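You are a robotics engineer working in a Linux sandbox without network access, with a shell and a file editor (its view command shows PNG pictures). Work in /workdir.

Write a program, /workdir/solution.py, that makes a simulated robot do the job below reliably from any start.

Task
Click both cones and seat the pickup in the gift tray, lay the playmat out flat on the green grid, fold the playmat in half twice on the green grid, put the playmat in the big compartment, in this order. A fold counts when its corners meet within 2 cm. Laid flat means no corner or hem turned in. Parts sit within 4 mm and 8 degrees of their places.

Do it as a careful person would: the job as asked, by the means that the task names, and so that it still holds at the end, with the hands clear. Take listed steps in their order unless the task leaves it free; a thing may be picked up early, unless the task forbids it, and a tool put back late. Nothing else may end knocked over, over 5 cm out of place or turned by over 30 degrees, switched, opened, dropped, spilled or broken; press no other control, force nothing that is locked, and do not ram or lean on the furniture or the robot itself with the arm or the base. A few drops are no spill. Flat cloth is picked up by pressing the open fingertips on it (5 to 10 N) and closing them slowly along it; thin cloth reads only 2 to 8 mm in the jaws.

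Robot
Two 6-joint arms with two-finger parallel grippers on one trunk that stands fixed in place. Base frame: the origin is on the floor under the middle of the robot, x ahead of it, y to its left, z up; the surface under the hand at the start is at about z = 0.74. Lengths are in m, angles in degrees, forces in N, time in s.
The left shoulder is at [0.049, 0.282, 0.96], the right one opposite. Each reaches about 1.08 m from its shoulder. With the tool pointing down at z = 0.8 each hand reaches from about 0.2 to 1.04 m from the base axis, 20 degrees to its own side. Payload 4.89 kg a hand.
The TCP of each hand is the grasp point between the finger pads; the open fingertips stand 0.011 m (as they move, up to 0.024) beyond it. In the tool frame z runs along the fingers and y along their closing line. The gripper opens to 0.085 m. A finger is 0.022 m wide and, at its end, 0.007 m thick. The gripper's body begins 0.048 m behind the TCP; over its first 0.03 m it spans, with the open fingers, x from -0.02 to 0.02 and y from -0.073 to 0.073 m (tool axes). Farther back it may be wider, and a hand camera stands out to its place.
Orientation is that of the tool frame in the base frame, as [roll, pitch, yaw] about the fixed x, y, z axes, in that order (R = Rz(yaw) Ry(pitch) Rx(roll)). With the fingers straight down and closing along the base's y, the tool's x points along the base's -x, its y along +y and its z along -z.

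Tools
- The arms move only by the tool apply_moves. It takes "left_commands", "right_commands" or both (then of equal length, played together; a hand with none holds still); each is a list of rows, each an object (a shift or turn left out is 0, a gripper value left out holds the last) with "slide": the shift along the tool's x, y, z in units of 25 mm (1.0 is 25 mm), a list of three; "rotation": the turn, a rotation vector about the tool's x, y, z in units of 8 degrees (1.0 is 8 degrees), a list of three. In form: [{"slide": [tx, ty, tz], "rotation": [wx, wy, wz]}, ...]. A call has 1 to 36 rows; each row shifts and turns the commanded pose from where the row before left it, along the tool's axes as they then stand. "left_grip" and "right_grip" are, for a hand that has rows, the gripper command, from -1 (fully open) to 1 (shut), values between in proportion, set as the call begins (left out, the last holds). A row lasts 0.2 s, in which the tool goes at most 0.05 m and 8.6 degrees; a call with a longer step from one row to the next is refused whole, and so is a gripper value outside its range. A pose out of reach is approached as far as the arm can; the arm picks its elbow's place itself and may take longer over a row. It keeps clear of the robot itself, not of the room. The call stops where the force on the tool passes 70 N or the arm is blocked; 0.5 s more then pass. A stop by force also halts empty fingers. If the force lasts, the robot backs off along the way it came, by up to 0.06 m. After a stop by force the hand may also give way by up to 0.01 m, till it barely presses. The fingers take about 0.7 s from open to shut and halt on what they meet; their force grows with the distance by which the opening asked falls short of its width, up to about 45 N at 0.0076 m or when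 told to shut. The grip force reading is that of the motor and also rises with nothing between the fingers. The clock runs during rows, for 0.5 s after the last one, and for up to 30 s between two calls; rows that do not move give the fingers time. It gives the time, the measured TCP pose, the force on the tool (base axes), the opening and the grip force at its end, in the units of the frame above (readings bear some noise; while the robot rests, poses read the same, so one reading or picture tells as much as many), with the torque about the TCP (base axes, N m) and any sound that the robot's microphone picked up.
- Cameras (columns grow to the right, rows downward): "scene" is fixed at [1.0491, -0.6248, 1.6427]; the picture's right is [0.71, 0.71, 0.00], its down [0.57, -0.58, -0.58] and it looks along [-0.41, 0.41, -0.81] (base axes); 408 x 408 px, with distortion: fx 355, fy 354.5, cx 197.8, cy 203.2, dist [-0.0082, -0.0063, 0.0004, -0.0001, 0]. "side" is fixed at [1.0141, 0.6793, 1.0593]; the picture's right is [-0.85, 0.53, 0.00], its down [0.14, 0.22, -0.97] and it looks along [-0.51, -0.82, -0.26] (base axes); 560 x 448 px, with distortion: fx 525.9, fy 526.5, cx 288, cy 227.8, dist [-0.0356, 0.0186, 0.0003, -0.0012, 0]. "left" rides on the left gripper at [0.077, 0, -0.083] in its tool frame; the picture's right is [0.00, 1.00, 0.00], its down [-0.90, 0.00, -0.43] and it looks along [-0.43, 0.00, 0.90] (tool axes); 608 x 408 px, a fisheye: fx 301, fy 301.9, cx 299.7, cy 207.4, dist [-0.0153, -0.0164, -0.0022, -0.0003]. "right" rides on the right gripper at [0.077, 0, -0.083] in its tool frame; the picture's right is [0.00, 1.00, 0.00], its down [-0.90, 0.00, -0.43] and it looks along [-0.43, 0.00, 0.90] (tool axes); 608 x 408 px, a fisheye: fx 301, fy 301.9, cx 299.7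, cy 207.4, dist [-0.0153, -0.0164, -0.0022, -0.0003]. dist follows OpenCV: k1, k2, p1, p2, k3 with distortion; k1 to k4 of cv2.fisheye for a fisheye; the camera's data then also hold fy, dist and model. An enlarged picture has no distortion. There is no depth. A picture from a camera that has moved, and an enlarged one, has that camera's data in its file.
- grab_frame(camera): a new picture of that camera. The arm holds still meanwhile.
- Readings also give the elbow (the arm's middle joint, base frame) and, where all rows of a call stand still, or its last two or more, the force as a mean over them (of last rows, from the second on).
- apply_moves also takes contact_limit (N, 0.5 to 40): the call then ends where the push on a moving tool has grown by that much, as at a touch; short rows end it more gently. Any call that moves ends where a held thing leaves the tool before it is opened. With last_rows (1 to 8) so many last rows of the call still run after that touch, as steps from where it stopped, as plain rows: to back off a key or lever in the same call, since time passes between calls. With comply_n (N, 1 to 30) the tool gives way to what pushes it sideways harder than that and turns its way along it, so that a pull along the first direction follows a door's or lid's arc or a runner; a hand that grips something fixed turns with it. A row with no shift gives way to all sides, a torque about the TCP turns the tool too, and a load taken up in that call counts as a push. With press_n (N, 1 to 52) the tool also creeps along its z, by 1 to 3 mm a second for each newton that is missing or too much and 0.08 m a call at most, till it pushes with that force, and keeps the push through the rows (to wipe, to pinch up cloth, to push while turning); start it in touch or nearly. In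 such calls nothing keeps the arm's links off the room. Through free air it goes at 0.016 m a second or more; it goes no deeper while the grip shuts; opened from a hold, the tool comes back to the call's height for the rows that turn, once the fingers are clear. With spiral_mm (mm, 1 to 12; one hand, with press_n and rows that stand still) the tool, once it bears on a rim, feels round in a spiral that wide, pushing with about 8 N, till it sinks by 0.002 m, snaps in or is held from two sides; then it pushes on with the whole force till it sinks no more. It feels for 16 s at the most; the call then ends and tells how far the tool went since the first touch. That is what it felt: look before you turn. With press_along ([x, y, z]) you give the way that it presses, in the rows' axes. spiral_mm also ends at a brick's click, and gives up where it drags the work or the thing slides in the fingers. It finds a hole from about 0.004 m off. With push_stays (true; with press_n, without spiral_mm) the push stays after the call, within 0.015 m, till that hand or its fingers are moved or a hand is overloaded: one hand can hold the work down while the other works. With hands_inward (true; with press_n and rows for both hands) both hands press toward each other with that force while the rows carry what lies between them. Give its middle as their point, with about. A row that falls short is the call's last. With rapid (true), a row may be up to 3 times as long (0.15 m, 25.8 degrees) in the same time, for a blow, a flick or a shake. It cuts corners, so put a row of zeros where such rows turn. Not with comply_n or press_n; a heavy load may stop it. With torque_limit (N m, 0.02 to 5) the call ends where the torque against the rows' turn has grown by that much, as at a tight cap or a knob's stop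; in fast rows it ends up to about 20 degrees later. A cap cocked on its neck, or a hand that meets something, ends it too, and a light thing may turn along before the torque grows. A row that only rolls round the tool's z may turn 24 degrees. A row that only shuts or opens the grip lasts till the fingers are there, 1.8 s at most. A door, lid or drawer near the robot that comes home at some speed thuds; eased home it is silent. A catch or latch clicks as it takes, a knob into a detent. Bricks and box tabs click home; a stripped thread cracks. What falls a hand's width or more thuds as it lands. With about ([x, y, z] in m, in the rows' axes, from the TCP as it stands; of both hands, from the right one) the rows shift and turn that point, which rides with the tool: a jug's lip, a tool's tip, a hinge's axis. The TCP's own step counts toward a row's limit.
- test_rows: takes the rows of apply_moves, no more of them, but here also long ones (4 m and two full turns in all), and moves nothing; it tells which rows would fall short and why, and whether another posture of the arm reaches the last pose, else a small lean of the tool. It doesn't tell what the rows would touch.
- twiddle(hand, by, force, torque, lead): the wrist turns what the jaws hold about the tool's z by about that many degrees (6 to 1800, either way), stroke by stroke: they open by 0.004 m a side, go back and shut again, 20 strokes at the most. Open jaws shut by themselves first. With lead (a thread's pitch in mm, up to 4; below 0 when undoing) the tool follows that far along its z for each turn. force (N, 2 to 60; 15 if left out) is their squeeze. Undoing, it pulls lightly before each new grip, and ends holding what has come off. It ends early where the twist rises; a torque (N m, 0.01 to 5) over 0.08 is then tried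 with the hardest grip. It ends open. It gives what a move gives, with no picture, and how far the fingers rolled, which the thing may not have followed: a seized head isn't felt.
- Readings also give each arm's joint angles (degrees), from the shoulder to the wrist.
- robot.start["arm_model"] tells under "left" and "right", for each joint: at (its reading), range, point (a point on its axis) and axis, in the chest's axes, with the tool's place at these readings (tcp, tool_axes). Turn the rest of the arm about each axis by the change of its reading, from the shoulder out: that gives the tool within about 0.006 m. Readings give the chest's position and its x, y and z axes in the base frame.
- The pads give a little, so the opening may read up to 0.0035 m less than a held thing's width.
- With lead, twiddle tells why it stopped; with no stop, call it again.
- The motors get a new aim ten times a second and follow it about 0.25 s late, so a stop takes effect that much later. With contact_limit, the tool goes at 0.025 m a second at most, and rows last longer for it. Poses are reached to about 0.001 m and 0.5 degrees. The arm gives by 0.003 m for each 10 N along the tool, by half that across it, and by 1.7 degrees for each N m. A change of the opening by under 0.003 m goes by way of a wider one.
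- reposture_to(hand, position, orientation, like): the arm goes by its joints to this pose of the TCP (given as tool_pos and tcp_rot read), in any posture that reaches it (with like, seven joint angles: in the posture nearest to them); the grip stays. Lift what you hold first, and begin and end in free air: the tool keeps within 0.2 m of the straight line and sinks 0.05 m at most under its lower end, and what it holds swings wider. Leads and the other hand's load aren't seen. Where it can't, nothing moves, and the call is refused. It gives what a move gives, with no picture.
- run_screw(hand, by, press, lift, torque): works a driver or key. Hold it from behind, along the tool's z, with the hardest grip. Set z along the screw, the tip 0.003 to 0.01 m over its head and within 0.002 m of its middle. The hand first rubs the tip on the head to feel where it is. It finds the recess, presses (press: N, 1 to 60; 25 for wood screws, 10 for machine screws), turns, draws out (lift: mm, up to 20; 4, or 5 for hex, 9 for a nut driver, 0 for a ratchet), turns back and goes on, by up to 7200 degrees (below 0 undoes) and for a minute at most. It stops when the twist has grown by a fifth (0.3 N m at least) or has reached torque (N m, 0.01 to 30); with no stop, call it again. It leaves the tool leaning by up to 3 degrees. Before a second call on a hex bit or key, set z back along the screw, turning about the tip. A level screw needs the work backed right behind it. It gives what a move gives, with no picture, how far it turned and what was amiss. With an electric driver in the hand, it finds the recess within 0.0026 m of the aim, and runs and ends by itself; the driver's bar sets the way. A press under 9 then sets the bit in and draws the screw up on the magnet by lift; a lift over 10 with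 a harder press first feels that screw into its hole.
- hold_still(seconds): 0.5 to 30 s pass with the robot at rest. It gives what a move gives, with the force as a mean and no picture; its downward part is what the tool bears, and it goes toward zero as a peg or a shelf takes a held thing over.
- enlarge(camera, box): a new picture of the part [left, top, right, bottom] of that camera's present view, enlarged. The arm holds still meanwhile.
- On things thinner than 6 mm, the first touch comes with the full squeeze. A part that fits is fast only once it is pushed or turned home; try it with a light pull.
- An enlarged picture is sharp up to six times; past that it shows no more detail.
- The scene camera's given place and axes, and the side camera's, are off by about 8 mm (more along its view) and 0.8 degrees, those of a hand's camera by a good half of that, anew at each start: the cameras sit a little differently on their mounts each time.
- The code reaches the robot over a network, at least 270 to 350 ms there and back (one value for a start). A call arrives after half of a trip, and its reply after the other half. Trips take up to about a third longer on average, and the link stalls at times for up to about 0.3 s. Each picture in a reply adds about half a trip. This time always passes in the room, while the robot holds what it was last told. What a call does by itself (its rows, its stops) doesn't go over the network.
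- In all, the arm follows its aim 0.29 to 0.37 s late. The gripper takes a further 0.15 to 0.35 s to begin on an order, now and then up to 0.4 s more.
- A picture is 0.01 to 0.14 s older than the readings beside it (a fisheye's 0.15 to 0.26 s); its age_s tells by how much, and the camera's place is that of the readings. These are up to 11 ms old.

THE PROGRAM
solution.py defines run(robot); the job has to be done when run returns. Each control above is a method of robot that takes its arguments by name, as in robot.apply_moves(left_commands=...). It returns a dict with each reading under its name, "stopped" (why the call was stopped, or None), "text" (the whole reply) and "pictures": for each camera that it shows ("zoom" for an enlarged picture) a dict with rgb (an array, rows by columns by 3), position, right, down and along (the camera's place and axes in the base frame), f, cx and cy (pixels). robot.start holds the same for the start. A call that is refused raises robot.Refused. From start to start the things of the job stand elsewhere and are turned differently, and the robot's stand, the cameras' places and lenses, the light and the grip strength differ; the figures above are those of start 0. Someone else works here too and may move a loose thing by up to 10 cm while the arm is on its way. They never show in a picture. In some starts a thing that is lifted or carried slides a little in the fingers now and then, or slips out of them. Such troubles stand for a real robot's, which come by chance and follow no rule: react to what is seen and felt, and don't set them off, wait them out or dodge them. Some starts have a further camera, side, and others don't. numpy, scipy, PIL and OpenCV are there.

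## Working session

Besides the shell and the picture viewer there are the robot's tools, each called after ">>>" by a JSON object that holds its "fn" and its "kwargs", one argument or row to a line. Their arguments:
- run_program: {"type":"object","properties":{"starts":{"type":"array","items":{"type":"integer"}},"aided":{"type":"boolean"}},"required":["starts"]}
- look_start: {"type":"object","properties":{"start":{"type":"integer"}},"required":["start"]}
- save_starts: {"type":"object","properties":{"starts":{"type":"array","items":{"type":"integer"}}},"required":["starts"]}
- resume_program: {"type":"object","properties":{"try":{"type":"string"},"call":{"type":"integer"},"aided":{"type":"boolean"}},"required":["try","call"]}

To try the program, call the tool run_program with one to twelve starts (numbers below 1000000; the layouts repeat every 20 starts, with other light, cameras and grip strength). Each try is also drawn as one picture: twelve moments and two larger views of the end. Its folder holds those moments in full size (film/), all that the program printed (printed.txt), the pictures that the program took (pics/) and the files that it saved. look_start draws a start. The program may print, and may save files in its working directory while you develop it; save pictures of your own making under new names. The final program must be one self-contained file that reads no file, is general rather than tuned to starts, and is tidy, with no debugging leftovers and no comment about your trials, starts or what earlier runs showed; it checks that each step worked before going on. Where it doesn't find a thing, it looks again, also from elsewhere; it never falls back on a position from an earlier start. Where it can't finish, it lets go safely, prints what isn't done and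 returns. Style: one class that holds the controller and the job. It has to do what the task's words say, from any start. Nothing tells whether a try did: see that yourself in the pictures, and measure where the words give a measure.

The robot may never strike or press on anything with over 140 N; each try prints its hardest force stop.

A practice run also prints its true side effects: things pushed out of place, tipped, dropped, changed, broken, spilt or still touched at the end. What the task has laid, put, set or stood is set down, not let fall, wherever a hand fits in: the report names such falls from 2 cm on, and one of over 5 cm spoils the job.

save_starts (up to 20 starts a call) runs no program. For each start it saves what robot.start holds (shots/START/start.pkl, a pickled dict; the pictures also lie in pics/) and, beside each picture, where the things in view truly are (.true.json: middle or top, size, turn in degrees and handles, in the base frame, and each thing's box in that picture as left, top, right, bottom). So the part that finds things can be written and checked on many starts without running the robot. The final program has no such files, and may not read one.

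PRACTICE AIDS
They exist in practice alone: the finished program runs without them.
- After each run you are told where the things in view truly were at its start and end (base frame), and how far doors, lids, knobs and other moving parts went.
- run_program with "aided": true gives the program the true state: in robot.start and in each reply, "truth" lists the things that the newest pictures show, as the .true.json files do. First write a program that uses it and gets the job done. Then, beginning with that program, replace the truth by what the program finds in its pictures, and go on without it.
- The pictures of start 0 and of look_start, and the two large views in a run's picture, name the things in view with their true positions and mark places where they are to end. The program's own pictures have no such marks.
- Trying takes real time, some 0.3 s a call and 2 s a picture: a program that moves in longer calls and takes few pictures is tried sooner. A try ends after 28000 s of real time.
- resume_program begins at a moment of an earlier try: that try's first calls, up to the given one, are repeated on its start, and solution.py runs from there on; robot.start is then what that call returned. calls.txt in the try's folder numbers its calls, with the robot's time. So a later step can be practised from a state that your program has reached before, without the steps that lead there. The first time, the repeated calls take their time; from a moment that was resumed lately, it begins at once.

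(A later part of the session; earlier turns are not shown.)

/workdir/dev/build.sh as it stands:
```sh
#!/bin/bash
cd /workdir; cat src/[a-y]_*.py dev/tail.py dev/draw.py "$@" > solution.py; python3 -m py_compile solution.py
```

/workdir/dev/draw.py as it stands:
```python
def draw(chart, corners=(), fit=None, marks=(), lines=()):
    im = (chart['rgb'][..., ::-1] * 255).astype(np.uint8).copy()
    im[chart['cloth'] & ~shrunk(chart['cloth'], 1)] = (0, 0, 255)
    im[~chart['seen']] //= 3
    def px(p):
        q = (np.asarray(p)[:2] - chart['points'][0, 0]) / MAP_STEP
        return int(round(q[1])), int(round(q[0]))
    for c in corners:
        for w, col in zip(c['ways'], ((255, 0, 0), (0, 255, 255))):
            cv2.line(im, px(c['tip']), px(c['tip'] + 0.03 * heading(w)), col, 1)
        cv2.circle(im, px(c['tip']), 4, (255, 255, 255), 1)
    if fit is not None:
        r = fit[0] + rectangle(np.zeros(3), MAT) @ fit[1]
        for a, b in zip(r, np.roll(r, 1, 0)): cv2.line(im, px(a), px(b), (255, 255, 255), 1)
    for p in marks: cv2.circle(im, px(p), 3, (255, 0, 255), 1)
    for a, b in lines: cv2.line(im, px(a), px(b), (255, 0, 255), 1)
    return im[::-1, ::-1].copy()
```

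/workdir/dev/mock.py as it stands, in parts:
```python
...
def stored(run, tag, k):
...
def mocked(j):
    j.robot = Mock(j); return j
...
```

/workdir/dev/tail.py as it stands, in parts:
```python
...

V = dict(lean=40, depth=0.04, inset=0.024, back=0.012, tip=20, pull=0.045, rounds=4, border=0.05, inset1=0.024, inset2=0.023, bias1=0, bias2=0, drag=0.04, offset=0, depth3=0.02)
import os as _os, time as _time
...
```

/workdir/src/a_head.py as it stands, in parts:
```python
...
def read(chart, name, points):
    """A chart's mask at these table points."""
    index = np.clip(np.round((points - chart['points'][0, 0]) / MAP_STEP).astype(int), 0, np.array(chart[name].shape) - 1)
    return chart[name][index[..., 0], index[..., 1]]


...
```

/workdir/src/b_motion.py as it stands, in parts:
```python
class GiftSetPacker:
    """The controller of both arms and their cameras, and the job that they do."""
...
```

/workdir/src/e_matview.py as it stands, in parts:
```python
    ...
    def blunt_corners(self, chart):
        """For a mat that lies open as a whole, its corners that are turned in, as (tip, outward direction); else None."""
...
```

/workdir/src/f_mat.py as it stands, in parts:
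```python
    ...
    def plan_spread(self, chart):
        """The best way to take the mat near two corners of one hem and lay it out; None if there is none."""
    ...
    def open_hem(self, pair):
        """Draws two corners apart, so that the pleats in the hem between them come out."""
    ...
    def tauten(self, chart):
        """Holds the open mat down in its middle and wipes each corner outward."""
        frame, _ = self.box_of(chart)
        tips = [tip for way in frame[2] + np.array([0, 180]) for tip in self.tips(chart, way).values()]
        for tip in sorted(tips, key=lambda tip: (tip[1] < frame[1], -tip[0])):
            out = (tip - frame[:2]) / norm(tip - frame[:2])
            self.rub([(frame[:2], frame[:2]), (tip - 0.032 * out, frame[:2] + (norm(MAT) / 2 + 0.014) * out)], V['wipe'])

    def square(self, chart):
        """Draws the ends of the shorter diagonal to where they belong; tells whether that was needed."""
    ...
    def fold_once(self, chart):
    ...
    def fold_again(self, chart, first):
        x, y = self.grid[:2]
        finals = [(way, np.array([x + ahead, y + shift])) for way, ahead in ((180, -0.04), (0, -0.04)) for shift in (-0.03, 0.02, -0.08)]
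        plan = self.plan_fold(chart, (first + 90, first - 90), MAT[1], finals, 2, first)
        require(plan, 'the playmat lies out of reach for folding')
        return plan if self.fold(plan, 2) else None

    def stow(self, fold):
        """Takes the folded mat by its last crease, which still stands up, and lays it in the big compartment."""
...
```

```bash
cd /workdir; cat src/a_head.py
```

```text
"""Packs the road gift set: cones and pickup into the gift tray, then the playmat, laid flat and folded twice.

Hand poses are vectors [x, y, z, yaw, tilt_x, tilt_y]: fingers down, turned by yaw about the vertical and then
tilted by the rotation vector (tilt_x, tilt_y, 0).  At yaw 0 the jaws close along y and the camera looks ahead.
"""
import itertools
import math

import cv2
import numpy as np
from scipy import ndimage
from scipy.optimize import least_squares
from scipy.spatial.transform import Rotation

HANDS = ('left', 'right')
SIDE = {'left': 1, 'right': -1}
TABLE = 0.74
TRAVEL = TABLE + 0.14
OPEN = 0.085

GRID = np.array([0.42, 0.46])
GRID_CELLS = (8, 9)
TRAY = np.array([0.24, 0.31])
TRAY_RIM = 0.035
TRAY_WALL = 0.003
INSERT_TOP = TABLE + 0.030
INSERT_Y = -0.1135
INSERT_DEPTH = 0.077
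PEG_X = 0.0778
PEG_HEIGHT = 0.011
POCKET = np.array([0.070, 0.036])
POCKET_DEPTH = 0.008
COMPARTMENT = np.array([0.234, 0.227])
COMPARTMENT_Y = 0.038
TRAY_FLOOR = 0.004

MAT = np.array([0.355, 0.297])
LAYER = 0.002
MAP_STEP = 0.001

SHUT_TIP = 0.024
PINCH = 0.044           # Opening with which cloth is pinched up.
PINCH_DEPTH = 0.020     # From the hem to the middle of the pinch, so that the outer finger stands just off the cloth.
PINCH_INSET = 0.024     # From a corner along the hem to the middle of the pinch.
HEM_LEAD = 0.026        # How far ahead of the fingertips a pinched hem comes to lie.
HANG = 0.385            # Height from which the mat hangs free.

# Hue range (degrees), least saturation and least value of each colour.
COLOURS = {
    'orange': (9, 36, 0.42, 0.22),
    'shaded orange': (2, 36, 0.33, 0.06),
    'yellow': (38, 75, 0.28, 0.28),
    'lime': (75, 132, 0.17, 0.15),
    'road': (190, 275, 0.07, 0.18),
    'teal': (138, 180, 0.20, 0.18),
    'blue': (195, 235, 0.42, 0.15),
    'bluish': (200, 232, 0.20, 0.30),
}


def ring(radius, z, count=48):
    a = np.linspace(0, 2 * math.pi, count, endpoint=False)
    return np.stack([radius * np.cos(a), radius * np.sin(a), np.full(count, z)], 1)


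def block(xs, ys, zs):
    return np.array(list(itertools.product(xs, ys, zs)), float)


# Points whose convex hull is the outline of a thing, in its own frame (origin under its middle).
CONE = np.vstack([ring(0.0129, 0.0005), ring(0.0129, 0.003), ring(0.0035, 0.039)])
CONE_TAPER = 0.31
ROOF = block((-0.0054, 0.0106), (-0.0121, 0.0121), (0.0268,))
PICKUP = np.vstack([block((-0.0321, 0.0321), (-0.0137, 0.0137), (0.006, 0.013)),
                    block((-0.0319, -0.008), (-0.0129, 0.0129), (0.0215,)), ROOF])
SHAPE = {'cone': CONE, 'pickup': PICKUP}
TRAY_BOX = block((-TRAY[0] / 2, TRAY[0] / 2), (-TRAY[1] / 2, TRAY[1] / 2), (0.0, TRAY_RIM))


def toppled(points, turn, tip):
    """A model turned about the vertical, tipped toward its +x and laid on the ground with its middle over the origin."""
    points = Rotation.from_euler('zy', [turn, tip], degrees=True).apply(points)
    return points - [*(points.min(0) + points.max(0))[:2] / 2, points[:, 2].min()]


FALLEN = {'cone': [toppled(CONE, 0, 104.6)],
          'pickup': [toppled(PICKUP, *way) for way in ((90, 90), (-90, 90), (90, 180), (0, 90), (180, 90))]}


def heading(degrees):
    return np.array([math.cos(math.radians(degrees)), math.sin(math.radians(degrees))])


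def bearing(vector):
    return math.degrees(math.atan2(vector[1], vector[0]))


def turned(points, degrees):
    c, s = heading(degrees)
    return np.asarray(points, float) @ np.array([[c, s], [-s, c]])


def wrap(degrees, period=360):
    return (degrees + period / 2) % period - period / 2


def norm(vector):
    return np.linalg.norm(vector, axis=-1)


def cross(a, b):
    return a[..., 0] * b[..., 1] - a[..., 1] * b[..., 0]


def rectangle(frame, size):
    """Corners, counter-clockwise, of a rectangle whose middle and turn are frame = (x, y, yaw)."""
    return frame[:2] + turned(np.array([[-1, -1], [1, -1], [1, 1], [-1, 1]]) * np.asarray(size) / 2, frame[2])


def outside(frame, size, points):
    """How far points lie outside such a rectangle (below 0 inside it)."""
    d = np.abs(turned(np.asarray(points)[..., :2] - frame[:2], -frame[2])) - np.asarray(size) / 2
    return norm(np.maximum(d, 0)) + np.minimum(d.max(-1), 0)


def spin(yaw):
    return Rotation.from_euler('z', yaw, degrees=True)


def pose(xy, z, yaw=0.0, tilt=(0.0, 0.0)):
    return np.array([xy[0], xy[1], z, yaw, tilt[0], tilt[1]], float)


def attitude(p):
    return Rotation.from_rotvec([p[4], p[5], 0], degrees=True) * Rotation.from_euler('yz', [180, p[3]], degrees=True)


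def pose_of(position, turn):
    fingers = turn.apply([0, 0, 1])
    axis = np.cross([0, 0, -1], fingers)
    tilt = axis / max(norm(axis), 1e-9) * math.degrees(math.atan2(norm(axis), -fingers[2]))
    upright = Rotation.from_rotvec(-tilt, degrees=True) * turn
    return np.array([*position, bearing(upright.apply([-1, 0, 0])), *tilt[:2]])


def leaning(p, way, degrees):
    """An upright pose leant about its shut fingertips, so that the fingers point toward a compass direction."""
    x, y = heading(way)
    leant = p + [0, 0, 0, 0, degrees * y, -degrees * x]
    leant[:3] += attitude(p).apply([0, 0, SHUT_TIP]) - attitude(leant).apply([0, 0, SHUT_TIP])
    return leant


def tip_length(width):
    """How far the fingertips stand beyond the TCP at this opening."""
    return SHUT_TIP - 0.013 * (max(width - 0.01, 0) / 0.075) ** 2


def gripper_blocks(width):
    """Convex pieces, in the tool frame, that cover the gripper at this opening."""
    tip, half = tip_length(width), width / 2
    pieces = [block((-0.02, 0.02), (-0.03, 0.03), (-0.048, -0.06))]
    for side in (-1, 1):
        pad = np.vstack([block((-0.0115, 0.0115), (half - 0.0005, half + 0.009), (tip + 0.0005,)),
                         block((-0.0115, 0.0115), (half - 0.0005, half + 0.016), (tip - 0.02, tip - 0.04))])
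        links = np.vstack([block((-0.018, 0.018), (half, half + 0.02), (tip - 0.036,)),
                           block((-0.012, 0.012), (half + 0.034,), (tip - 0.04,)),
                           block((-0.018, 0.018), (0.008, 0.045), (-0.06,))])
        pieces += [pad * [1, side, 1], links * [1, side, 1]]
    return pieces


def gripper_balls(p):
    """Middles and radii of balls that cover the gripper, its camera and the wrist at this pose."""
    balls = np.array([(0, 0.02, 0.01, 0.012), (0, -0.02, 0.01, 0.012), (0, 0.038, -0.035, 0.024), (0, -0.038, -0.035, 0.024),
                      (0.08, 0, -0.09, 0.028), (-0.046, 0, -0.115, 0.022),
                      *[(0, 0, -back, 0.043) for back in (0.07, 0.11, 0.15, 0.19, 0.24, 0.27)]])
    return p[:3] + attitude(p).apply(balls[:, :3]), balls[:, 3]


def project(pic, points):
    x, y, z = np.moveaxis((np.asarray(points, float) - pic['position']) @ pic['axes'], -1, 0)
    if pic['dist'] is None:
        scale = 1 / np.maximum(z, 1e-6)
    else:
        r = np.hypot(x, y) + 1e-12
        angle = np.arctan2(r, z)
        scale = np.where(angle < 1.03, angle * np.polyval([*pic['dist'][::-1], 1], angle ** 2), 1e3) / r
    return np.stack([x, y], -1) * scale[..., None] * pic['focus'] + pic['centre']


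def on_plane(pic, pixels, z=TABLE):
    """Where the rays of these pixels meet the level plane at height z."""
    xy = (np.asarray(pixels, float) - pic['centre']) / pic['focus']
    if pic['dist'] is not None:
        bent = angle = norm(xy) + 1e-12
        for _ in range(6):
            angle = bent / np.polyval([*pic['dist'][::-1], 1], angle ** 2)
        xy = xy * (np.tan(np.minimum(angle, 1.5)) / bent)[..., None]
    rays = np.concatenate([xy, np.ones_like(xy[..., :1])], -1) @ pic['axes'].T
    return pic['position'][:2] + rays[..., :2] * ((z - pic['position'][2]) / np.minimum(rays[..., 2], -1e-3))[..., None]


def at_height(xy, z):
    xy = np.asarray(xy, float)
    return np.concatenate([xy[..., :2], np.full(xy.shape[:-1] + (1,), z)], -1)


def lattice(frame, size, step):
    """Table points that cover a rectangle, as an array [along its x, along its y, 2]."""
    u, v = (np.arange(-round(s / step / 2), round(s / step / 2) + 1) * step for s in size)
    return frame[:2] + turned(np.stack(np.meshgrid(u, v, indexing='ij'), -1), frame[2])


def sample(pic, image, points):
    uv = project(pic, points).astype(np.float32)
    return cv2.remap(image.astype(np.float32), uv[..., 0], uv[..., 1], cv2.INTER_LINEAR)


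def colour(pic, name):
    low, high, saturation, value = COLOURS[name]
    h, s, v = np.moveaxis(pic['hsv'], -1, 0)
    return (h > low) & (h < high) & (s > saturation) & (v > value)


def disc(radius):
    return cv2.getStructuringElement(cv2.MORPH_ELLIPSE, (2 * int(radius) + 1,) * 2)


def grown(mask, radius):
    return cv2.dilate(mask.astype(np.uint8), disc(radius)) > 0


def shrunk(mask, radius):
    return cv2.erode(mask.astype(np.uint8), disc(radius)) > 0


def cleaned(mask, radius):
    return grown(shrunk(mask, radius), radius)


def patches(mask, gap, least):
    """The parts of a mask that lie over gap pixels apart and have at least so many pixels, largest first."""
    labels, count = ndimage.label(grown(mask, gap / 2))
    sizes = np.bincount(labels[mask], minlength=count + 1)
    return [mask & (labels == k) for k in np.argsort(-sizes) if k and sizes[k] >= least]


def outline(mask):
    contours, _ = cv2.findContours(mask.astype(np.uint8), cv2.RETR_EXTERNAL, cv2.CHAIN_APPROX_NONE)
    return np.vstack([c[:, 0] for c in contours]).astype(float)


def read(chart, name, points):
    """A chart's mask at these table points."""
    index = np.clip(np.round((points - chart['points'][0, 0]) / MAP_STEP).astype(int), 0, np.array(chart[name].shape) - 1)
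    return chart[name][index[..., 0], index[..., 1]]


def rim_of(chart, mask):
    """The outline of a patch of a chart, counter-clockwise, as table points one map step apart."""
    rim = chart['points'][0, 0] + outline(mask)[:, ::-1] * MAP_STEP
    if cross(rim, np.roll(rim, -1, 0)).sum() < 0:
        rim = rim[::-1]
    rim = ndimage.gaussian_filter1d(rim, 1.5, axis=0, mode='wrap')
    run = np.append(0, np.cumsum(norm(np.diff(rim, axis=0))))
    return np.stack([np.interp(np.arange(0, run[-1], MAP_STEP), run, values) for values in rim.T], 1)


def silhouette(pic, points):
    mask = np.zeros(pic['rgb'].shape[:2], np.uint8)
    pixels = project(pic, points)
    pixels = pixels[np.abs(pixels).max(1) < 2e4]
    if len(pixels) > 2:
        cv2.fillConvexPoly(mask, cv2.convexHull(pixels.round().astype(np.int32)), 1)
    return mask > 0


def fit_outline(pic, shapes, place, turn, free, noise=0.0004):
    """Shifts and turns a model till its convex outlines match those of the masks in shapes = [(mask, points)].

    free lists the degrees of freedom: 0 to 2 shift along, 3 to 5 turn about, the model's own axes.
    Gives the place, the turn and the mean misfit in metres.
    """
    eye, level = pic['position'], place[2]
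    ways = ring(1, 0, 72)[:, :2].T
    seen, clear = [], []
    for mask, _ in shapes:
        pixels = outline(mask)
        extents = on_plane(pic, pixels, level) @ ways
        u, v = pixels[extents.argmax(0)].astype(int).T
        seen.append(extents.max(0))
        clear.append(~pic['hidden'][v, u])
    clear = np.concatenate(clear)

    def moved(values):
        step = np.zeros(6)
        step[list(free)] = values
        return place + turn.apply(step[:3]), turn * Rotation.from_rotvec(step[3:] * 20)

    def misfit(values):
        p, r = moved(values)
        rays = [r.apply(points) + p - eye for _, points in shapes]
        excess = np.concatenate([((eye[:2] + ray[:, :2] * ((level - eye[2]) / ray[:, 2:])) @ ways).max(0) - extent
                                 for ray, extent in zip(rays, seen)]) / noise
        return np.append(np.where(clear, excess, np.minimum(excess, 0)), values * 30)

    values = np.zeros(len(free))
    for loss in ('soft_l1', 'cauchy'):
        values = least_squares(misfit, values, loss=loss, x_scale=0.001, max_nfev=40).x
    errors = np.minimum(np.abs(misfit(values)[:len(clear)]), 15) * noise
    return *moved(values), errors.sum() / clear.sum() if clear.mean() > 0.3 else 1.0


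def yaw_of(turn):
    return bearing(turn.apply([1, 0, 0]))


def require(condition, problem):
    if not condition:
        raise RuntimeError(problem)
```

```bash
cd /workdir; cat src/b_motion.py
```

```text
class GiftSetPacker:
    """The controller of both arms and their cameras, and the job that they do."""

    def __init__(self, robot):
        self.robot = robot
        self.reading = robot.start
        self.mount = {hand: np.zeros(6) for hand in HANDS}
        self.gain = {hand: np.ones(3) for hand in HANDS}
        self.camera = {}
        chest = np.array(robot.start['chest position'])
        self.base = {hand: chest + robot.start['arm_model'][hand]['point'][0] for hand in HANDS}
        self.aim = {hand: self.measured(hand) for hand in HANDS}
        self.slipped = False
        self.grid = None
        self.tray = None
        self.loose = {}
        self.seated = []
        self.room = None
        self.clutter = None

    # ------------------------------------------------------------------ arms

    def measured(self, hand):
        turn = Rotation.from_euler('xyz', self.reading[hand + '_tcp_rot'], degrees=True)
        now = pose_of(self.reading[hand + '_tool_pos'], turn)
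        now[3] = self.easiest_yaw(hand, now) + wrap(now[3] - self.easiest_yaw(hand, now))
        return now

    def width(self, hand):
        return self.reading[hand + '_gripper_width']

    def wrist(self, hand, p):
        """Where the wrist's middle joint is at this pose, and the level direction of the arm's plane."""
        fingers = attitude(p).apply([0, 0, 1])
        flange = p[:3] - 0.242 * fingers
        span = flange - self.base[hand]
        ahead = np.append(heading(bearing(span) + SIDE[hand] * math.degrees(math.asin(min(0.134 / norm(span[:2]), 1)))), 0)
        link = np.cross(fingers, [-ahead[1], ahead[0], 0])
        return flange - 0.1 * link / norm(link), ahead

    def slack(self, hand, p):
        """How much farther the arm could stretch at this pose (below 0: out of reach)."""
        joint, ahead = self.wrist(hand, p)
        span = joint - self.base[hand]
        return 0.812 - math.hypot(span @ ahead, span[2])

    def easiest_yaw(self, hand, p):
        return bearing(p[:2] - self.base[hand][:2]) + 10 * SIDE[hand]

    def can_turn(self, hand, p):
        return abs(p[3] - self.easiest_yaw(hand, p)) < 160

    def eased(self, hand, p):
        """The pose with the fingers leaning, about their tips, away from the arm's base as far as the reach needs."""
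        for lean in range(0, 41, 2):
            eased = leaning(p, bearing(p[:2] - self.base[hand][:2]), lean)
            if self.slack(hand, eased) > 0.012:
                break
        return eased

    def within_reach(self, hand, p):
        """The pose drawn toward the arm's base as far as the reach needs."""
        p = p.copy()
        while self.slack(hand, p) < 0.01:
            p[:2] += 0.02 * (self.base[hand][:2] - p[:2])
        return p

    def clearance(self, poses):
        """The gap between the two hands and wrists at these poses (hand -> pose)."""
        balls = []
        for hand, p in poses.items():
            middles, radii = gripper_balls(p)
            joint, ahead = self.wrist(hand, p)
            outward = SIDE[hand] * np.array([-ahead[1], ahead[0], 0])
            links = [(joint + middles[-2]) / 2, joint - 0.02 * outward, joint + 0.04 * outward, joint + 0.1 * outward]
            balls.append((np.vstack([middles, links]), np.append(radii, [0.043] * 4)))
        (a, r), (b, s) = balls
        return (norm(a[:, None] - b) - r[:, None] - s).min()

    def margin(self, steps):
        """The least room, in reach and between the hands, over a list of poses (hand -> pose); below 0 they can't be taken."""
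        room = [self.slack(hand, p) if self.can_turn(hand, p) else -1 for step in steps for hand, p in step.items()]
        return min(room + [self.clearance(step) for step in steps if len(step) == 2])

    def send(self, paths, grips=None, **options):
        """Plays one call: paths holds for each hand the poses at which its rows end."""
        for hand, path in paths.items():
            rows = []
            for a, b in zip([self.aim[hand], *path], path):
                back = attitude(a).inv()
                rows.append({'slide': (back.apply(b[:3] - a[:3]) / 0.025).tolist(),
                             'rotation': ((back * attitude(b)).as_rotvec(degrees=True) / 8).round(9).tolist()})
            options[hand + '_commands'] = rows
            if grips and hand in grips:
                options[hand + '_grip'] = float(np.clip(1 - 2 * grips[hand] / OPEN, -1, 1))
        self.reading = self.robot.apply_moves(**options)
        arrived = not self.reading['stopped']
        self.slipped = not arrived and 'left the tool' in self.reading['stopped']
        if self.slipped:
            self.log('SLIP', self.reading['stopped'])
            self.reading = dict(self.robot.hold_still(seconds=0.8), stopped=self.reading['stopped'])
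        for hand, path in paths.items():
            now = self.measured(hand)
            lost = self.reading['stopped'] or 'press_n' in options or norm(now[:3] - path[-1][:3]) > 0.025
            self.aim[hand] = now if lost else path[-1]
            arrived = arrived and not lost
            if lost and not self.reading['stopped'] and 'press_n' not in options: self.say('SHORT %s' % path[-1].round(3), hand)
        return arrived

    def move(self, routes, speed=0.22, grips=None, settle=0, **options):
        """Takes the hands together through their waypoints (routes: hand -> poses); tells whether they got there."""
        paths = {hand: [] for hand in routes}
        here = {hand: self.aim[hand] for hand in routes}
        for leg in zip(*routes.values()):
            goal = dict(zip(routes, leg))
            change = [goal[hand] - here[hand] for hand in routes]
            count = max(math.ceil(max(norm(d[:3]) / (0.2 * speed), (abs(d[3]) + norm(d[4:])) / 8.4, 1e-6)) for d in change)
            for hand in routes:
                paths[hand] += list(np.linspace(here[hand], goal[hand], count + 1)[1:])
            here = goal
        paths = {hand: path + path[-1:] * settle for hand, path in paths.items()}
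        for first in range(0, len(next(iter(paths.values()))), 36):
            if not self.send({hand: path[first:first + 36] for hand, path in paths.items()}, grips, **options):
                return False
            grips = None
        if settle >= 2:
            self.aim.update({hand: self.measured(hand) for hand in routes})
        return True

    def follow(self, steps, **options):
        """Takes the hands through a list of poses (hand -> pose)."""
        return self.move({hand: [step[hand] for step in steps] for hand in steps[0]}, **options)

    def go(self, hand, *route, grip=None, **options):
        return self.move({hand: route}, grips=None if grip is None else {hand: grip}, **options)

    def home_in(self, hand, goal):
        """A short, exact move: goes on till the measured place is within half a millimetre of the goal."""
        for _ in range(3):
            self.go(hand, goal, speed=0.06, settle=2)
            if norm(self.measured(hand)[:2] - goal[:2]) < 0.0005:
                break

    def heard(self, sound):
        return any(line.startswith('heard') and sound in line for line in self.reading['text'].splitlines())

    def raised(self, hand, by):
        return self.aim[hand] + [0, 0, by, 0, 0, 0]

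    def rest(self, hands, rows=1, grip=None, **options):
        grips = None if grip is None else dict.fromkeys(hands, grip)
        return self.send({hand: [self.aim[hand]] * rows for hand in hands}, grips, **options)

    def route(self, hand, goal, height=TRAVEL):
        """Waypoints to a goal: up to a safe height, across and down."""
        up, over = self.aim[hand].copy(), goal.copy()
        up[2], over[2] = max(up[2], height), max(over[2], height)
        return [up, over, goal]

    def travel(self, goals, height=TRAVEL, **options):
        """Takes hands over all things to their goals (hand -> pose); a lone hand first has the other make way."""
        if len(goals) == 1:
            self.make_way(*next(iter(goals.items())))
        for _ in range(3):
            if self.move({hand: self.route(hand, goal, height) for hand, goal in goals.items()}, **options) or self.slipped:
                return
        require(False, 'an arm could not get where it had to go')

    def parking(self, hand):
        return pose((0.42, 0.50 * SIDE[hand]), TABLE + 0.28)

    def make_way(self, hand, goal):
        other = 'left' if hand == 'right' else 'right'
        farthest = min(SIDE[hand] * goal[1], SIDE[hand] * self.aim[hand][1])
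        if SIDE[hand] * self.aim[other][1] > farthest - 0.36:
            aside = self.parking(other)
            aside[1] = SIDE[other] * max(0.50, 0.38 - farthest)
            self.go(other, *self.route(other, aside))

    def feel_down(self, hand, depth, force=3.0, speed=0.02):
        """Lowers the hand by depth at the most; tells whether it touched something on the way."""
        self.go(hand, self.raised(hand, -depth), speed=speed, contact_limit=force)
        return bool(self.reading['stopped'])

    # --------------------------------------------------------------- cameras

    def mounted(self, pic, mount):
        """The picture with its camera's place corrected by a shift and turn in the camera's own axes."""
        return dict(pic, position=pic['given_position'] + pic['given_axes'] @ mount[:3],
                    axes=pic['given_axes'] @ Rotation.from_rotvec(mount[3:]).as_matrix())

    def develop(self, hand, raw):
        rgb = np.clip(raw['rgb'] * (self.gain[hand] / 255), 0, 1).astype(np.float32)
        fisheye = raw.get('model') == 'fisheye'
        pic = {'hand': hand, 'rgb': rgb,
               'hsv': cv2.cvtColor(cv2.GaussianBlur(rgb, (0, 0), 0.7), cv2.COLOR_RGB2HSV),
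               'given_position': np.array(raw['position'], float),
               'given_axes': Rotation.from_matrix(np.stack([raw['right'], raw['down'], raw['along']], 1)).as_matrix(),
               'focus': np.array([raw['f'], raw.get('fy', raw['f'])]), 'centre': np.array([raw['cx'], raw['cy']]),
               'dist': np.array(raw['dist']) if fisheye else None}
        pic = self.mounted(pic, self.mount[hand])
        pic['hidden'] = self.hidden(hand, pic)
        return pic

    def hidden(self, hand, pic):
        """The pixels in which the gripper, or the edge of the view, may hide something."""
        mask = np.ones(pic['rgb'].shape[:2], bool)
        mask[2:-2, 2:-2] = False
        if pic['dist'] is not None:
            v, u = np.indices(mask.shape)
            mask[np.hypot(u - pic['centre'][0], v - pic['centre'][1]) > 0.96 * pic['focus'][0]] = True
        now = self.measured(hand)
        for piece in gripper_blocks(self.width(hand)):
            points = np.vstack([piece + (other - piece) * share for other in piece for share in (0, 0.25, 0.5)])
            mask |= silhouette(pic, now[:3] + attitude(now).apply(points))
        return grown(mask, 4)

    def look(self, hand):
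        return self.develop(hand, self.robot.grab_frame(camera=hand)['pictures'][hand])

    def zoom(self, hand, point, radius):
        """An enlarged picture of what lies within radius of a point."""
        now, view = self.measured(hand), self.mounted(self.camera[hand], self.mount[hand])
        view.update(position=now[:3] + attitude(now).apply(view['position']), axes=attitude(now).as_matrix() @ view['axes'])
        half = float(np.clip(view['focus'][0] * radius / norm(point - view['position']), 40, 170))
        u, v = np.clip(project(view, point), half, view['size'] - half)
        reply = self.robot.enlarge(camera=hand, box=[int(u - half), int(v - half), int(u + half), int(v + half)])
        return self.develop(hand, reply['pictures']['zoom'])

    def set_up_cameras(self):
        """Notes how each camera rides on its hand, and sets its colour gains so that the table top comes out grey."""
        table = at_height(lattice(np.array([0.75, 0, 0]), (0.5, 1.6), 0.005), TABLE)
        for hand in HANDS:
            pic = self.develop(hand, self.robot.start['pictures'][hand])
            rgb = sample(pic, pic['rgb'], table)[sample(pic, pic['hidden'], table) == 0]
            white = np.median(rgb[rgb.min(1) >= np.percentile(rgb.min(1), 75)], 0)
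            self.gain[hand] = white.min() / white
            back = attitude(self.aim[hand]).inv()
            self.camera[hand] = {'given_position': back.apply(pic['given_position'] - self.aim[hand][:3]),
                                 'given_axes': back.as_matrix() @ pic['given_axes'], 'size': np.array(pic['rgb'].shape[1::-1]),
                                 **{key: pic[key] for key in ('focus', 'centre', 'dist')}}
        return [self.develop(hand, self.robot.start['pictures'][hand]) for hand in HANDS]
```

```bash
cd /workdir; cat dev/t21.py; sed -i "s/^V = dict(lean=40,/V = dict(iron='wipe', wipe=3, splayN=8, insetN=0.012, force2=12, tilt=18, align=0, lean=40,/" dev/tail.py; dev/build.sh /dev/null; grep -h -E "TRUE|flatness" runs/039_start24/log.txt | cut -c1-200
```

```text
exec(open('/workdir/dev/mock.py').read())
GiftSetPacker.say=lambda *a: None
for s in (20,22,23,24,26,27,28,29,33,36,38,39):
    for k in (0,1):
        j,ch=stored(f'038_start{s}','scan',k); mocked(j); t=time.time()
        plan=j.plan_spread(ch); print(s,k,round(time.time()-t,1),plan and plan['grips'], plan and j.spread(plan))
        cv2.imwrite(f'/tmp/start{s}_{k}.png',draw(ch,j.mat_corners(ch),None,[p[:2] for p in plan['goals'].values()] if plan else []))
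for s in (20,23,24,26,39):
    j,ch=stored(f'038_start{s}','scan',-1); mocked(j)
    charts=[stored(f'038_start{s}',tag,0)[1] for tag in ('fold1','fold2')]
    j.scan=lambda n: charts.pop(0); j.note=j.mark=lambda *a,**k: None
    t=time.time()
    try: r=j.fold_twice(ch); print(s, round(time.time()-t,1), r[1:], j.stow(*r))
    except RuntimeError as e: print(s,e)
207.1 call 111 pic 42 scan TRUE [[674, 155, 1], [451, -18, 1], [477, -44, 1], [742, -3, 1]] 0.54
207.1 flatness [ 0.568 -0.006 26.831] [0.33  0.199] 0.522 [ 0.065  0.059 -0.001  0.   ] -0.001 -0.005
252.0 call 133 pic 44 scan TRUE [[754, 132, 7], [413, 95, 11], [412, -188, 2], [767, -159, 2]] 0.99
252.0 flatness [ 0.584 -0.035  4.198] [0.368 0.308] 1.001 [0.063 0.052 0.06  0.049] 0.023 -0.012
269.3 call 141 pic 46 scan TRUE [[742, 140, 7], [398, 107, 11], [401, -181, 2], [756, -149, 2]] 1.0
269.3 flatness [ 0.571 -0.026  3.63 ] [0.366 0.308] 1.01 [0.064 0.054 0.059 0.05 ] 0.023 0.002
286.6 call 149 pic 48 scan TRUE [[734, 146, 7], [384, 119, 11], [391, -173, 2], [747, -143, 2]] 1.0
286.6 flatness [ 0.561 -0.019  3.295] [0.368 0.308] 1.013 [0.065 0.056 0.059 0.056] 0.023 0.012
307.3 call 157 pic 48 09_hang TRUE [[394, -131, 19], [412, -152, 24], [696, -155, 14], [687, -139, 16]] 0.07
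312.5 call 159 pic 48 10_laid TRUE [[394, -111, 3], [418, -104, 14], [702, -115, 3], [691, -111, 1]] 0.51
316.9 call 162 pic 48 11_free TRUE [[394, -111, 2], [418, -104, 14], [702, -115, 2], [691, -111, 1]] 0.51
325.1 call 168 pic 50 fold1 TRUE [[394, -111, 2], [418, -104, 14], [702, -115, 2], [691, -111, 1]] 0.52
348.7 call 176 pic 50 13_hang TRUE [[694, -126, 25], [662, -118, 46], [703, -99, 25], [699, -94, 28]] 0.1
353.6 call 178 pic 50 14_laid TRUE [[636, -129, 9], [604, -118, 4], [642, -98, 18], [636, -96, 11]] 0.26
358.2 call 181 pic 50 15_free TRUE [[638, -129, 6], [604, -118, 3], [642, -100, 16], [636, -97, 5]] 0.28
367.5 call 187 pic 52 fold2 TRUE [[637, -129, 5], [603, -118, 2], [634, -106, 17], [635, -97, 4]] 0.29
394.4 call 196 pic 52 17_carried TRUE [[563, -133, 106], [535, -91, 118], [573, -121, 137], [571, -103, 114]] 0.11
404.3 call 199 pic 52 18_laid TRUE [[738, -570, 11], [685, -553, 5], [718, -575, 9], [721, -544, 7]] 0.23
408.3 call 202 pic 52 19_free TRUE [[739, -570, 11], [685, -553, 5], [719, -575, 9], [722, -544, 7]] 0.24
413.4 call 206 pic 52 20_stowed TRUE [[738, -571, 11], [685, -554, 5], [718, -577, 8], [721, -544, 7]] 0.24
418.4 call 208 pic 53 end TRUE [[738, -571, 11], [685, -554, 5], [718, -577, 8], [721, -544, 7]] 0.24
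```

```bash
cd /workdir; cat > dev/t22.py <<'EOF'
exec(open('/workdir/dev/mock.py').read())
GiftSetPacker.say=lambda *a: None
GiftSetPacker.note=GiftSetPacker.mark=lambda *a,**k: None
import sys
ORDER=(20,22,23,24,26,27,28,29,33,36,38,39)
for n,s in enumerate(ORDER):
    V.update([dict(splayN=16, insetN=0.012, force2=7), dict(splayN=8, insetN=0.012, force2=12), dict(splayN=0, insetN=0.022, force2=18)][n % 3])
    V.update([dict(offset=0.068, tilt=35), dict(offset=0.035, tilt=18), dict(offset=0, tilt=0)][n // 4])
    print('=====', s)
    try:
        j,ch=stored(f'039_start{s}','scan',0)
    except Exception as e:
        print('no scan', e); continue
    mocked(j); t=time.time()
    plan=j.plan_spread(ch)
    print('open_hem', j.open_hem(plan['pair']), round(time.time()-t,1))
    j,ch=stored(f'039_start{s}','scan',-1); mocked(j)
    if j.blunt_corners(ch) is None: continue
    t=time.time()
    j.tauten(ch); print('square', j.square(ch), round(time.time()-t,1))
    try:
        p1=j.fold_once(ch)
        ch2=stored(f'039_start{s}','fold1',0)[1]
        p2=j.fold_again(ch2,p1['way'])
        print('loose', p2['loose'], p2['way'], p2['crease'])
        print('stow', j.stow(p2), round(time.time()-t,1), j.tray)
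    except (RuntimeError, IndexError) as e: print(s,e)
EOF
python3 dev/t22.py 2>&1 | cut -c1-230
```

```text
===== 20
184.9 spread plan 0.21 20 0 (False, -0.011, np.float64(135.49252937171738)) {-1: array([ 0.703, -0.121]), 1: array([0.657, 0.008])}
184.9 rub [[[0.726, -0.115], [0.774, -0.209]], [[0.678, 0.025], [0.681, 0.051]]] {'left': array([19.,  0.,  0.]), 'right': array([19.,  0.,  0.])}
open_hem True 0.1
326.5 flatness [ 0.57  -0.122  1.71 ] [0.359 0.272] 0.841 [0.021 0.054 0.058 0.043] -0.0 0.003
===== 22
183.5 spread plan 0.31 20 0 (False, -0.011, np.float64(213.3271117274931)) {-1: array([ 0.693, -0.122]), 1: array([ 0.645, -0.004])}
183.5 rub [[[0.715, -0.114], [0.765, -0.213]], [[0.67, 0.014], [0.67, 0.049]]] {'left': array([20.,  0.,  0.]), 'right': array([20.,  0.,  0.])}
open_hem True 0.1
334.9 flatness [ 0.619 -0.149 10.724] [0.337 0.299] 0.831 [0.045 0.032 0.06  0.051] -0.001 0.003
===== 23
195.0 spread plan 0.28 31 0 (False, -0.011, np.float64(198.68591735029653)) {-1: array([0.798, 0.006]), 1: array([0.731, 0.114])}
195.0 rub [[[0.821, 0.015], [0.887, -0.071]], [[0.749, 0.135], [0.745, 0.165]]] {'left': array([31.,  0.,  0.]), 'right': array([31.,  0.,  0.])}
open_hem True 0.1
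336.2 flatness [ 0.698 -0.021  2.128] [0.35  0.308] 0.908 [0.052 0.053 0.059 0.057] 0.004 -0.033
336.2 rub [[[0.698, -0.021], [0.698, -0.021]], [[0.833, 0.115], [0.871, 0.153]]] {'left': array([-45.,   0.,   0.]), 'right': array([-45.,   0.,   0.])}
346.1 rub [[[0.698, -0.021], [0.698, -0.021]], [[0.568, 0.102], [0.52, 0.148]]] {'left': array([47.,  0.,  0.]), 'right': array([47.,  0.,  0.])}
357.2 rub [[[0.698, -0.021], [0.698, -0.021]], [[0.85, -0.126], [0.9, -0.161]]] {'left': array([55.,  0.,  0.]), 'right': array([55.,  0.,  0.])}
367.1 rub [[[0.698, -0.021], [0.698, -0.021]], [[0.554, -0.147], [0.513, -0.183]]] {'left': array([-49.,   0.,   0.]), 'right': array([-49.,   0.,   0.])}
378.2 square [ 3. 16. 21. 29.]
378.2 rub [[[0.854, -0.127], [0.867, -0.141]], [[0.566, 0.105], [0.536, 0.115]]] {'left': array([51.,  0.,  0.]), 'right': array([51.,  0.,  0.])}
square True 0.0
388.5 bows [182.   2.] [np.float64(0.011), np.float64(-0.0015)]
388.5 fold plan 181 90 (-0.01, 0, np.float64(181.02909604188505))
416.2 fold plan 177 180 (-0.01, 8, np.float64(180.0))
loose 1 180.0 [ 0.60614332 -0.02025421]
stow True 0.7 [  0.71896292  -0.41638492 164.7183985 ]
===== 24
207.1 spread plan 0.26 23 0 (False, -0.011, np.float64(123.59539733251194)) {-1: array([ 0.692, -0.01 ]), 1: array([0.642, 0.112])}
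207.1 rub [[[0.715, -0.001], [0.772, -0.102]], [[0.661, 0.131], [0.665, 0.154]]] {'left': array([22.,  0.,  0.]), 'right': array([22.,  0.,  0.])}
open_hem True 0.1
286.6 flatness [ 0.561 -0.019  3.295] [0.368 0.308] 0.992 [0.065 0.056 0.059 0.056] 0.023 0.012
286.6 rub [[[0.561, -0.019], [0.561, -0.019]], [[0.711, 0.122], [0.74, 0.149]]] {'left': array([-47.,   0.,   0.]), 'right': array([-47.,   0.,   0.])}
296.1 rub [[[0.561, -0.019], [0.561, -0.019]], [[0.407, 0.102], [0.368, 0.133]]] {'left': array([52.,  0.,  0.]), 'right': array([52.,  0.,  0.])}
307.0 rub [[[0.561, -0.019], [0.561, -0.019]], [[0.719, -0.124], [0.765, -0.155]]] {'left': array([56.,  0.,  0.]), 'right': array([56.,  0.,  0.])}
316.7 rub [[[0.561, -0.019], [0.561, -0.019]], [[0.416, -0.15], [0.379, -0.184]]] {'left': array([-48.,   0.,   0.]), 'right': array([-48.,   0.,   0.])}
327.8 square [ 1. 12.  5.  9.]
327.8 rub [[[0.723, -0.126], [0.731, -0.137]], [[0.405, 0.105], [0.396, 0.113]]] {'left': array([54.,  0.,  0.]), 'right': array([54.,  0.,  0.])}
square True 0.1
337.9 bows [183.   3.] [np.float64(0.0105), np.float64(-0.0065)]
337.9 fold plan 182 90 (-0.01, 0, np.float64(184.21253838308826))
365.4 fold plan 177 180 (-0.01, 0, np.float64(174.22166835400344))
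loose 1 180.0 [ 0.50544347 -0.02015229]
stow True 0.7 [  0.59889189  -0.48105673 211.14319744]
===== 26
172.6 spread plan 0.07 23 0 (False, -0.011, np.float64(128.4086612196005)) {-1: array([ 0.746, -0.076]), 1: array([0.684, 0.071])}
172.6 rub [[[0.769, -0.068], [0.819, -0.153]], [[0.705, 0.09], [0.713, 0.102]]] {'left': array([22.,  0.,  0.]), 'right': array([22.,  0.,  0.])}
open_hem True 0.1
306.6 flatness [ 0.645 -0.09   2.62 ] [0.341 0.322] 0.925 [0.061 0.039 0.058 0.051] 0.018 -0.013
306.6 rub [[[0.645, -0.09], [0.645, -0.09]], [[0.785, 0.054], [0.816, 0.086]]] {'left': array([-44.,   0.,   0.]), 'right': array([-44.,   0.,   0.])}
316.3 rub [[[0.645, -0.09], [0.645, -0.09]], [[0.507, 0.014], [0.449, 0.057]]] {'left': array([53.,  0.,  0.]), 'right': array([53.,  0.,  0.])}
327.8 rub [[[0.645, -0.09], [0.645, -0.09]], [[0.789, -0.197], [0.842, -0.237]]] {'left': array([53.,  0.,  0.]), 'right': array([53.,  0.,  0.])}
337.9 rub [[[0.645, -0.09], [0.645, -0.09]], [[0.519, -0.232], [0.482, -0.274]]] {'left': array([-42.,   0.,   0.]), 'right': array([-42.,   0.,   0.])}
348.8 square [13. 29.  9. 26.]
348.8 rub [[[0.793, -0.199], [0.823, -0.209]], [[0.504, 0.016], [0.478, 0.028]]] {'left': array([53.,  0.,  0.]), 'right': array([53.,  0.,  0.])}
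square True 0.0
359.1 bows [183.   3.] [np.float64(0.014), np.float64(-0.003)]
359.1 fold plan 182 90 (-0.01, 0, np.float64(180.0))
389.0 fold plan 177 180 (-0.01, 0, np.float64(180.0))
loose 1 180.0 [ 0.55501384 -0.07022477]
stow True 0.6 [  0.68045063  -0.48000378 329.17932626]
===== 27
205.6 spread plan 0.13 22 0 (False, -0.011, np.float64(136.418197015218)) {-1: array([ 0.747, -0.171]), 1: array([ 0.69 , -0.043])}
205.6 rub [[[0.771, -0.165], [0.82, -0.254]], [[0.714, -0.017], [0.72, 0.001]]] {'left': array([21.,  0.,  0.]), 'right': array([21.,  0.,  0.])}
open_hem True 0.0
320.5 flatness [ 0.635 -0.172 -0.196] [0.362 0.307] 0.973 [0.051 0.055 0.059 0.052] 0.022 -0.013
320.5 rub [[[0.635, -0.172], [0.635, -0.172]], [[0.783, -0.043], [0.82, -0.011]]] {'left': array([-49.,   0.,   0.]), 'right': array([-49.,   0.,   0.])}
330.4 rub [[[0.635, -0.172], [0.635, -0.172]], [[0.495, -0.045], [0.452, -0.007]]] {'left': array([48.,  0.,  0.]), 'right': array([48.,  0.,  0.])}
341.5 rub [[[0.635, -0.172], [0.635, -0.172]], [[0.788, -0.283], [0.833, -0.316]]] {'left': array([54.,  0.,  0.]), 'right': array([54.,  0.,  0.])}
351.2 rub [[[0.635, -0.172], [0.635, -0.172]], [[0.486, -0.294], [0.445, -0.327]]] {'left': array([-51.,   0.,   0.]), 'right': array([-51.,   0.,   0.])}
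362.3 square [ 4. 13. 13. 15.]
362.3 rub [[[0.792, -0.285], [0.799, -0.299]], [[0.492, -0.042], [0.476, -0.033]]] {'left': array([51.,  0.,  0.]), 'right': array([51.,  0.,  0.])}
square True 0.0
372.6 bows [180.  -0.] [np.float64(0.012), np.float64(-0.005)]
372.6 fold plan 180 90 (-0.01, 0, np.float64(179.50137272752795))
400.5 fold plan 183 180 (-0.01, 8, np.float64(180.0))
loose 1 180.0 [ 0.55631353 -0.17003469]
stow True 0.7 [ 0.65041274 -0.57403282 20.44685076]
===== 28
171.0 spread plan 0.12 20 0 (False, -0.011, np.float64(142.71883716582332)) {-1: array([ 0.693, -0.136]), 1: array([ 0.637, -0.   ])}
171.0 rub [[[0.717, -0.13], [0.76, -0.212]], [[0.663, 0.024], [0.667, 0.046]]] {'left': array([19.,  0.,  0.]), 'right': array([19.,  0.,  0.])}
open_hem True 0.1
312.3 flatness [ 0.577 -0.106 -6.309] [0.366 0.27 ] 0.787 [0.052 0.055 0.059 0.029] 0.003 -0.003
===== 29
166.5 spread plan 0.51 21 0 (False, -0.011, np.float64(219.3580903869236)) {-1: array([ 0.637, -0.064]), 1: array([0.601, 0.03 ])}
166.5 rub [[[0.662, -0.056], [0.714, -0.163]], [[0.625, 0.045], [0.617, 0.101]]] {'left': array([ 20., -19.,  -7.]), 'right': array([20., 19.,  7.])}
open_hem True 0.1
267.2 flatness [ 0.523 -0.084 -1.79 ] [0.355 0.298] 0.931 [0.063 0.057 0.054 0.05 ] 0.022 -0.005
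267.2 rub [[[0.523, -0.084], [0.523, -0.084]], [[0.678, 0.036], [0.717, 0.067]]] {'left': array([-52.,   0.,   0.]), 'right': array([-52.,   0.,   0.])}
277.1 rub [[[0.523, -0.084], [0.523, -0.084]], [[0.385, 0.044], [0.342, 0.083]]] {'left': array([47.,  0.,  0.]), 'right': array([47.,  0.,  0.])}
288.2 rub [[[0.523, -0.084], [0.523, -0.084]], [[0.651, -0.207], [0.7, -0.254]]] {'left': array([46.,  0.,  0.]), 'right': array([46.,  0.,  0.])}
298.3 rub [[[0.523, -0.084], [0.523, -0.084]], [[0.376, -0.201], [0.331, -0.237]]] {'left': array([-51.,   0.,   0.]), 'right': array([-51.,   0.,   0.])}
309.4 square [15. 24.  7. 16.]
309.4 rub [[[0.654, -0.21], [0.677, -0.223]], [[0.382, 0.046], [0.368, 0.059]]] {'left': array([47.,  0.,  0.]), 'right': array([47.,  0.,  0.])}
square True 0.0
319.7 bows [178.  -2.] [np.float64(0.01), np.float64(-0.003)]
319.7 fold plan 176 90 (-0.01, 0, np.float64(172.21275563478537))
347.2 fold plan 182 180 (-0.01, 0, np.float64(180.0))
loose 1 180.0 [ 0.45542617 -0.07019251]
stow True 0.7 [  0.59749356  -0.51698283 216.84433427]
===== 33
397.6 spread plan 0.47 32 0 (False, -0.011, np.float64(217.76658392186312)) {-1: array([ 0.696, -0.136]), 1: array([ 0.631, -0.036])}
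397.6 rub [[[0.717, -0.124], [0.79, -0.218]], [[0.653, -0.023], [0.639, 0.021]]] {'left': array([33., -8., -5.]), 'right': array([33.,  8.,  5.])}
open_hem True 0.1
534.2 flatness [ 0.577 -0.161  3.831] [0.362 0.299] 0.934 [0.063 0.053 0.057 0.024] 0.019 -0.008
===== 36
178.2 spread plan 0.06 17 0 (False, -0.011, np.float64(140.46945029227223)) {-1: array([ 0.745, -0.043]), 1: array([0.698, 0.112])}
178.2 rub [[[0.768, -0.036], [0.807, -0.124]], [[0.721, 0.127], [0.729, 0.143]]] {'left': array([16.,  0.,  0.]), 'right': array([16.,  0.,  0.])}
open_hem True 0.1
225.3 flatness [ 0.632 -0.025 -1.123] [0.358 0.309] 0.96 [0.054 0.056 0.057 0.058] 0.021 -0.011
225.3 rub [[[0.632, -0.025], [0.632, -0.025]], [[0.779, 0.104], [0.817, 0.137]]] {'left': array([-49.,   0.,   0.]), 'right': array([-49.,   0.,   0.])}
235.2 rub [[[0.632, -0.025], [0.632, -0.025]], [[0.5, 0.108], [0.459, 0.149]]] {'left': array([45.,  0.,  0.]), 'right': array([45.,  0.,  0.])}
246.3 rub [[[0.632, -0.025], [0.632, -0.025]], [[0.782, -0.152], [0.819, -0.184]]] {'left': array([50.,  0.,  0.]), 'right': array([50.,  0.,  0.])}
256.0 rub [[[0.632, -0.025], [0.632, -0.025]], [[0.479, -0.139], [0.435, -0.171]]] {'left': array([-53.,   0.,   0.]), 'right': array([-53.,   0.,   0.])}
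267.1 square [ 6.  4. 16. 18.]
267.1 rub [[[0.786, -0.154], [0.791, -0.158]], [[0.498, 0.111], [0.479, 0.12]]] {'left': array([47.,  0.,  0.]), 'right': array([47.,  0.,  0.])}
square True 0.0
277.2 bows [179.  -1.] [np.float64(0.009), np.float64(0.001)]
277.2 fold plan 178 90 (-0.01, 0, np.float64(175.84833790528296))
304.7 fold plan 181 180 (-0.01, 0, np.float64(180.0))
loose 1 180.0 [ 0.55605963 -0.02048216]
stow True 0.6 [  0.65674684  -0.40773226 189.00576641]
===== 38
168.3 spread plan 0.27 26 0 (False, np.float64(-0.011), np.float64(122.84766349274369)) {-1: array([ 0.644, -0.113]), 1: array([0.589, 0.003])}
168.3 rub [[[0.667, -0.105], [0.724, -0.195]], [[0.609, 0.023], [0.606, 0.055]]] {'left': array([25.,  0.,  0.]), 'right': array([25.,  0.,  0.])}
open_hem True 0.1
299.8 flatness [  0.506  -0.124 -88.502] [0.359 0.278] 0.844 [0.063 0.056 0.05  0.052] -0.001 -0.017
===== 39
232.7 spread plan 1.08 16 0 (False, -0.011, np.float64(223.9663225646451)) {-1: array([ 0.765, -0.114]), 1: array([ 0.748, -0.014])}
232.7 rub [[[0.8, -0.107], [0.847, -0.229]], [[0.772, 0.002], [0.773, 0.04]]] {'left': array([ 14., -10.,  -2.]), 'right': array([14., 10.,  2.])}
open_hem True 0.0
379.9 flatness [  0.724  -0.095 -10.697] [0.31  0.292] 0.672 [0.023 0.009 0.06  0.044] -0.001 -0.049
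```

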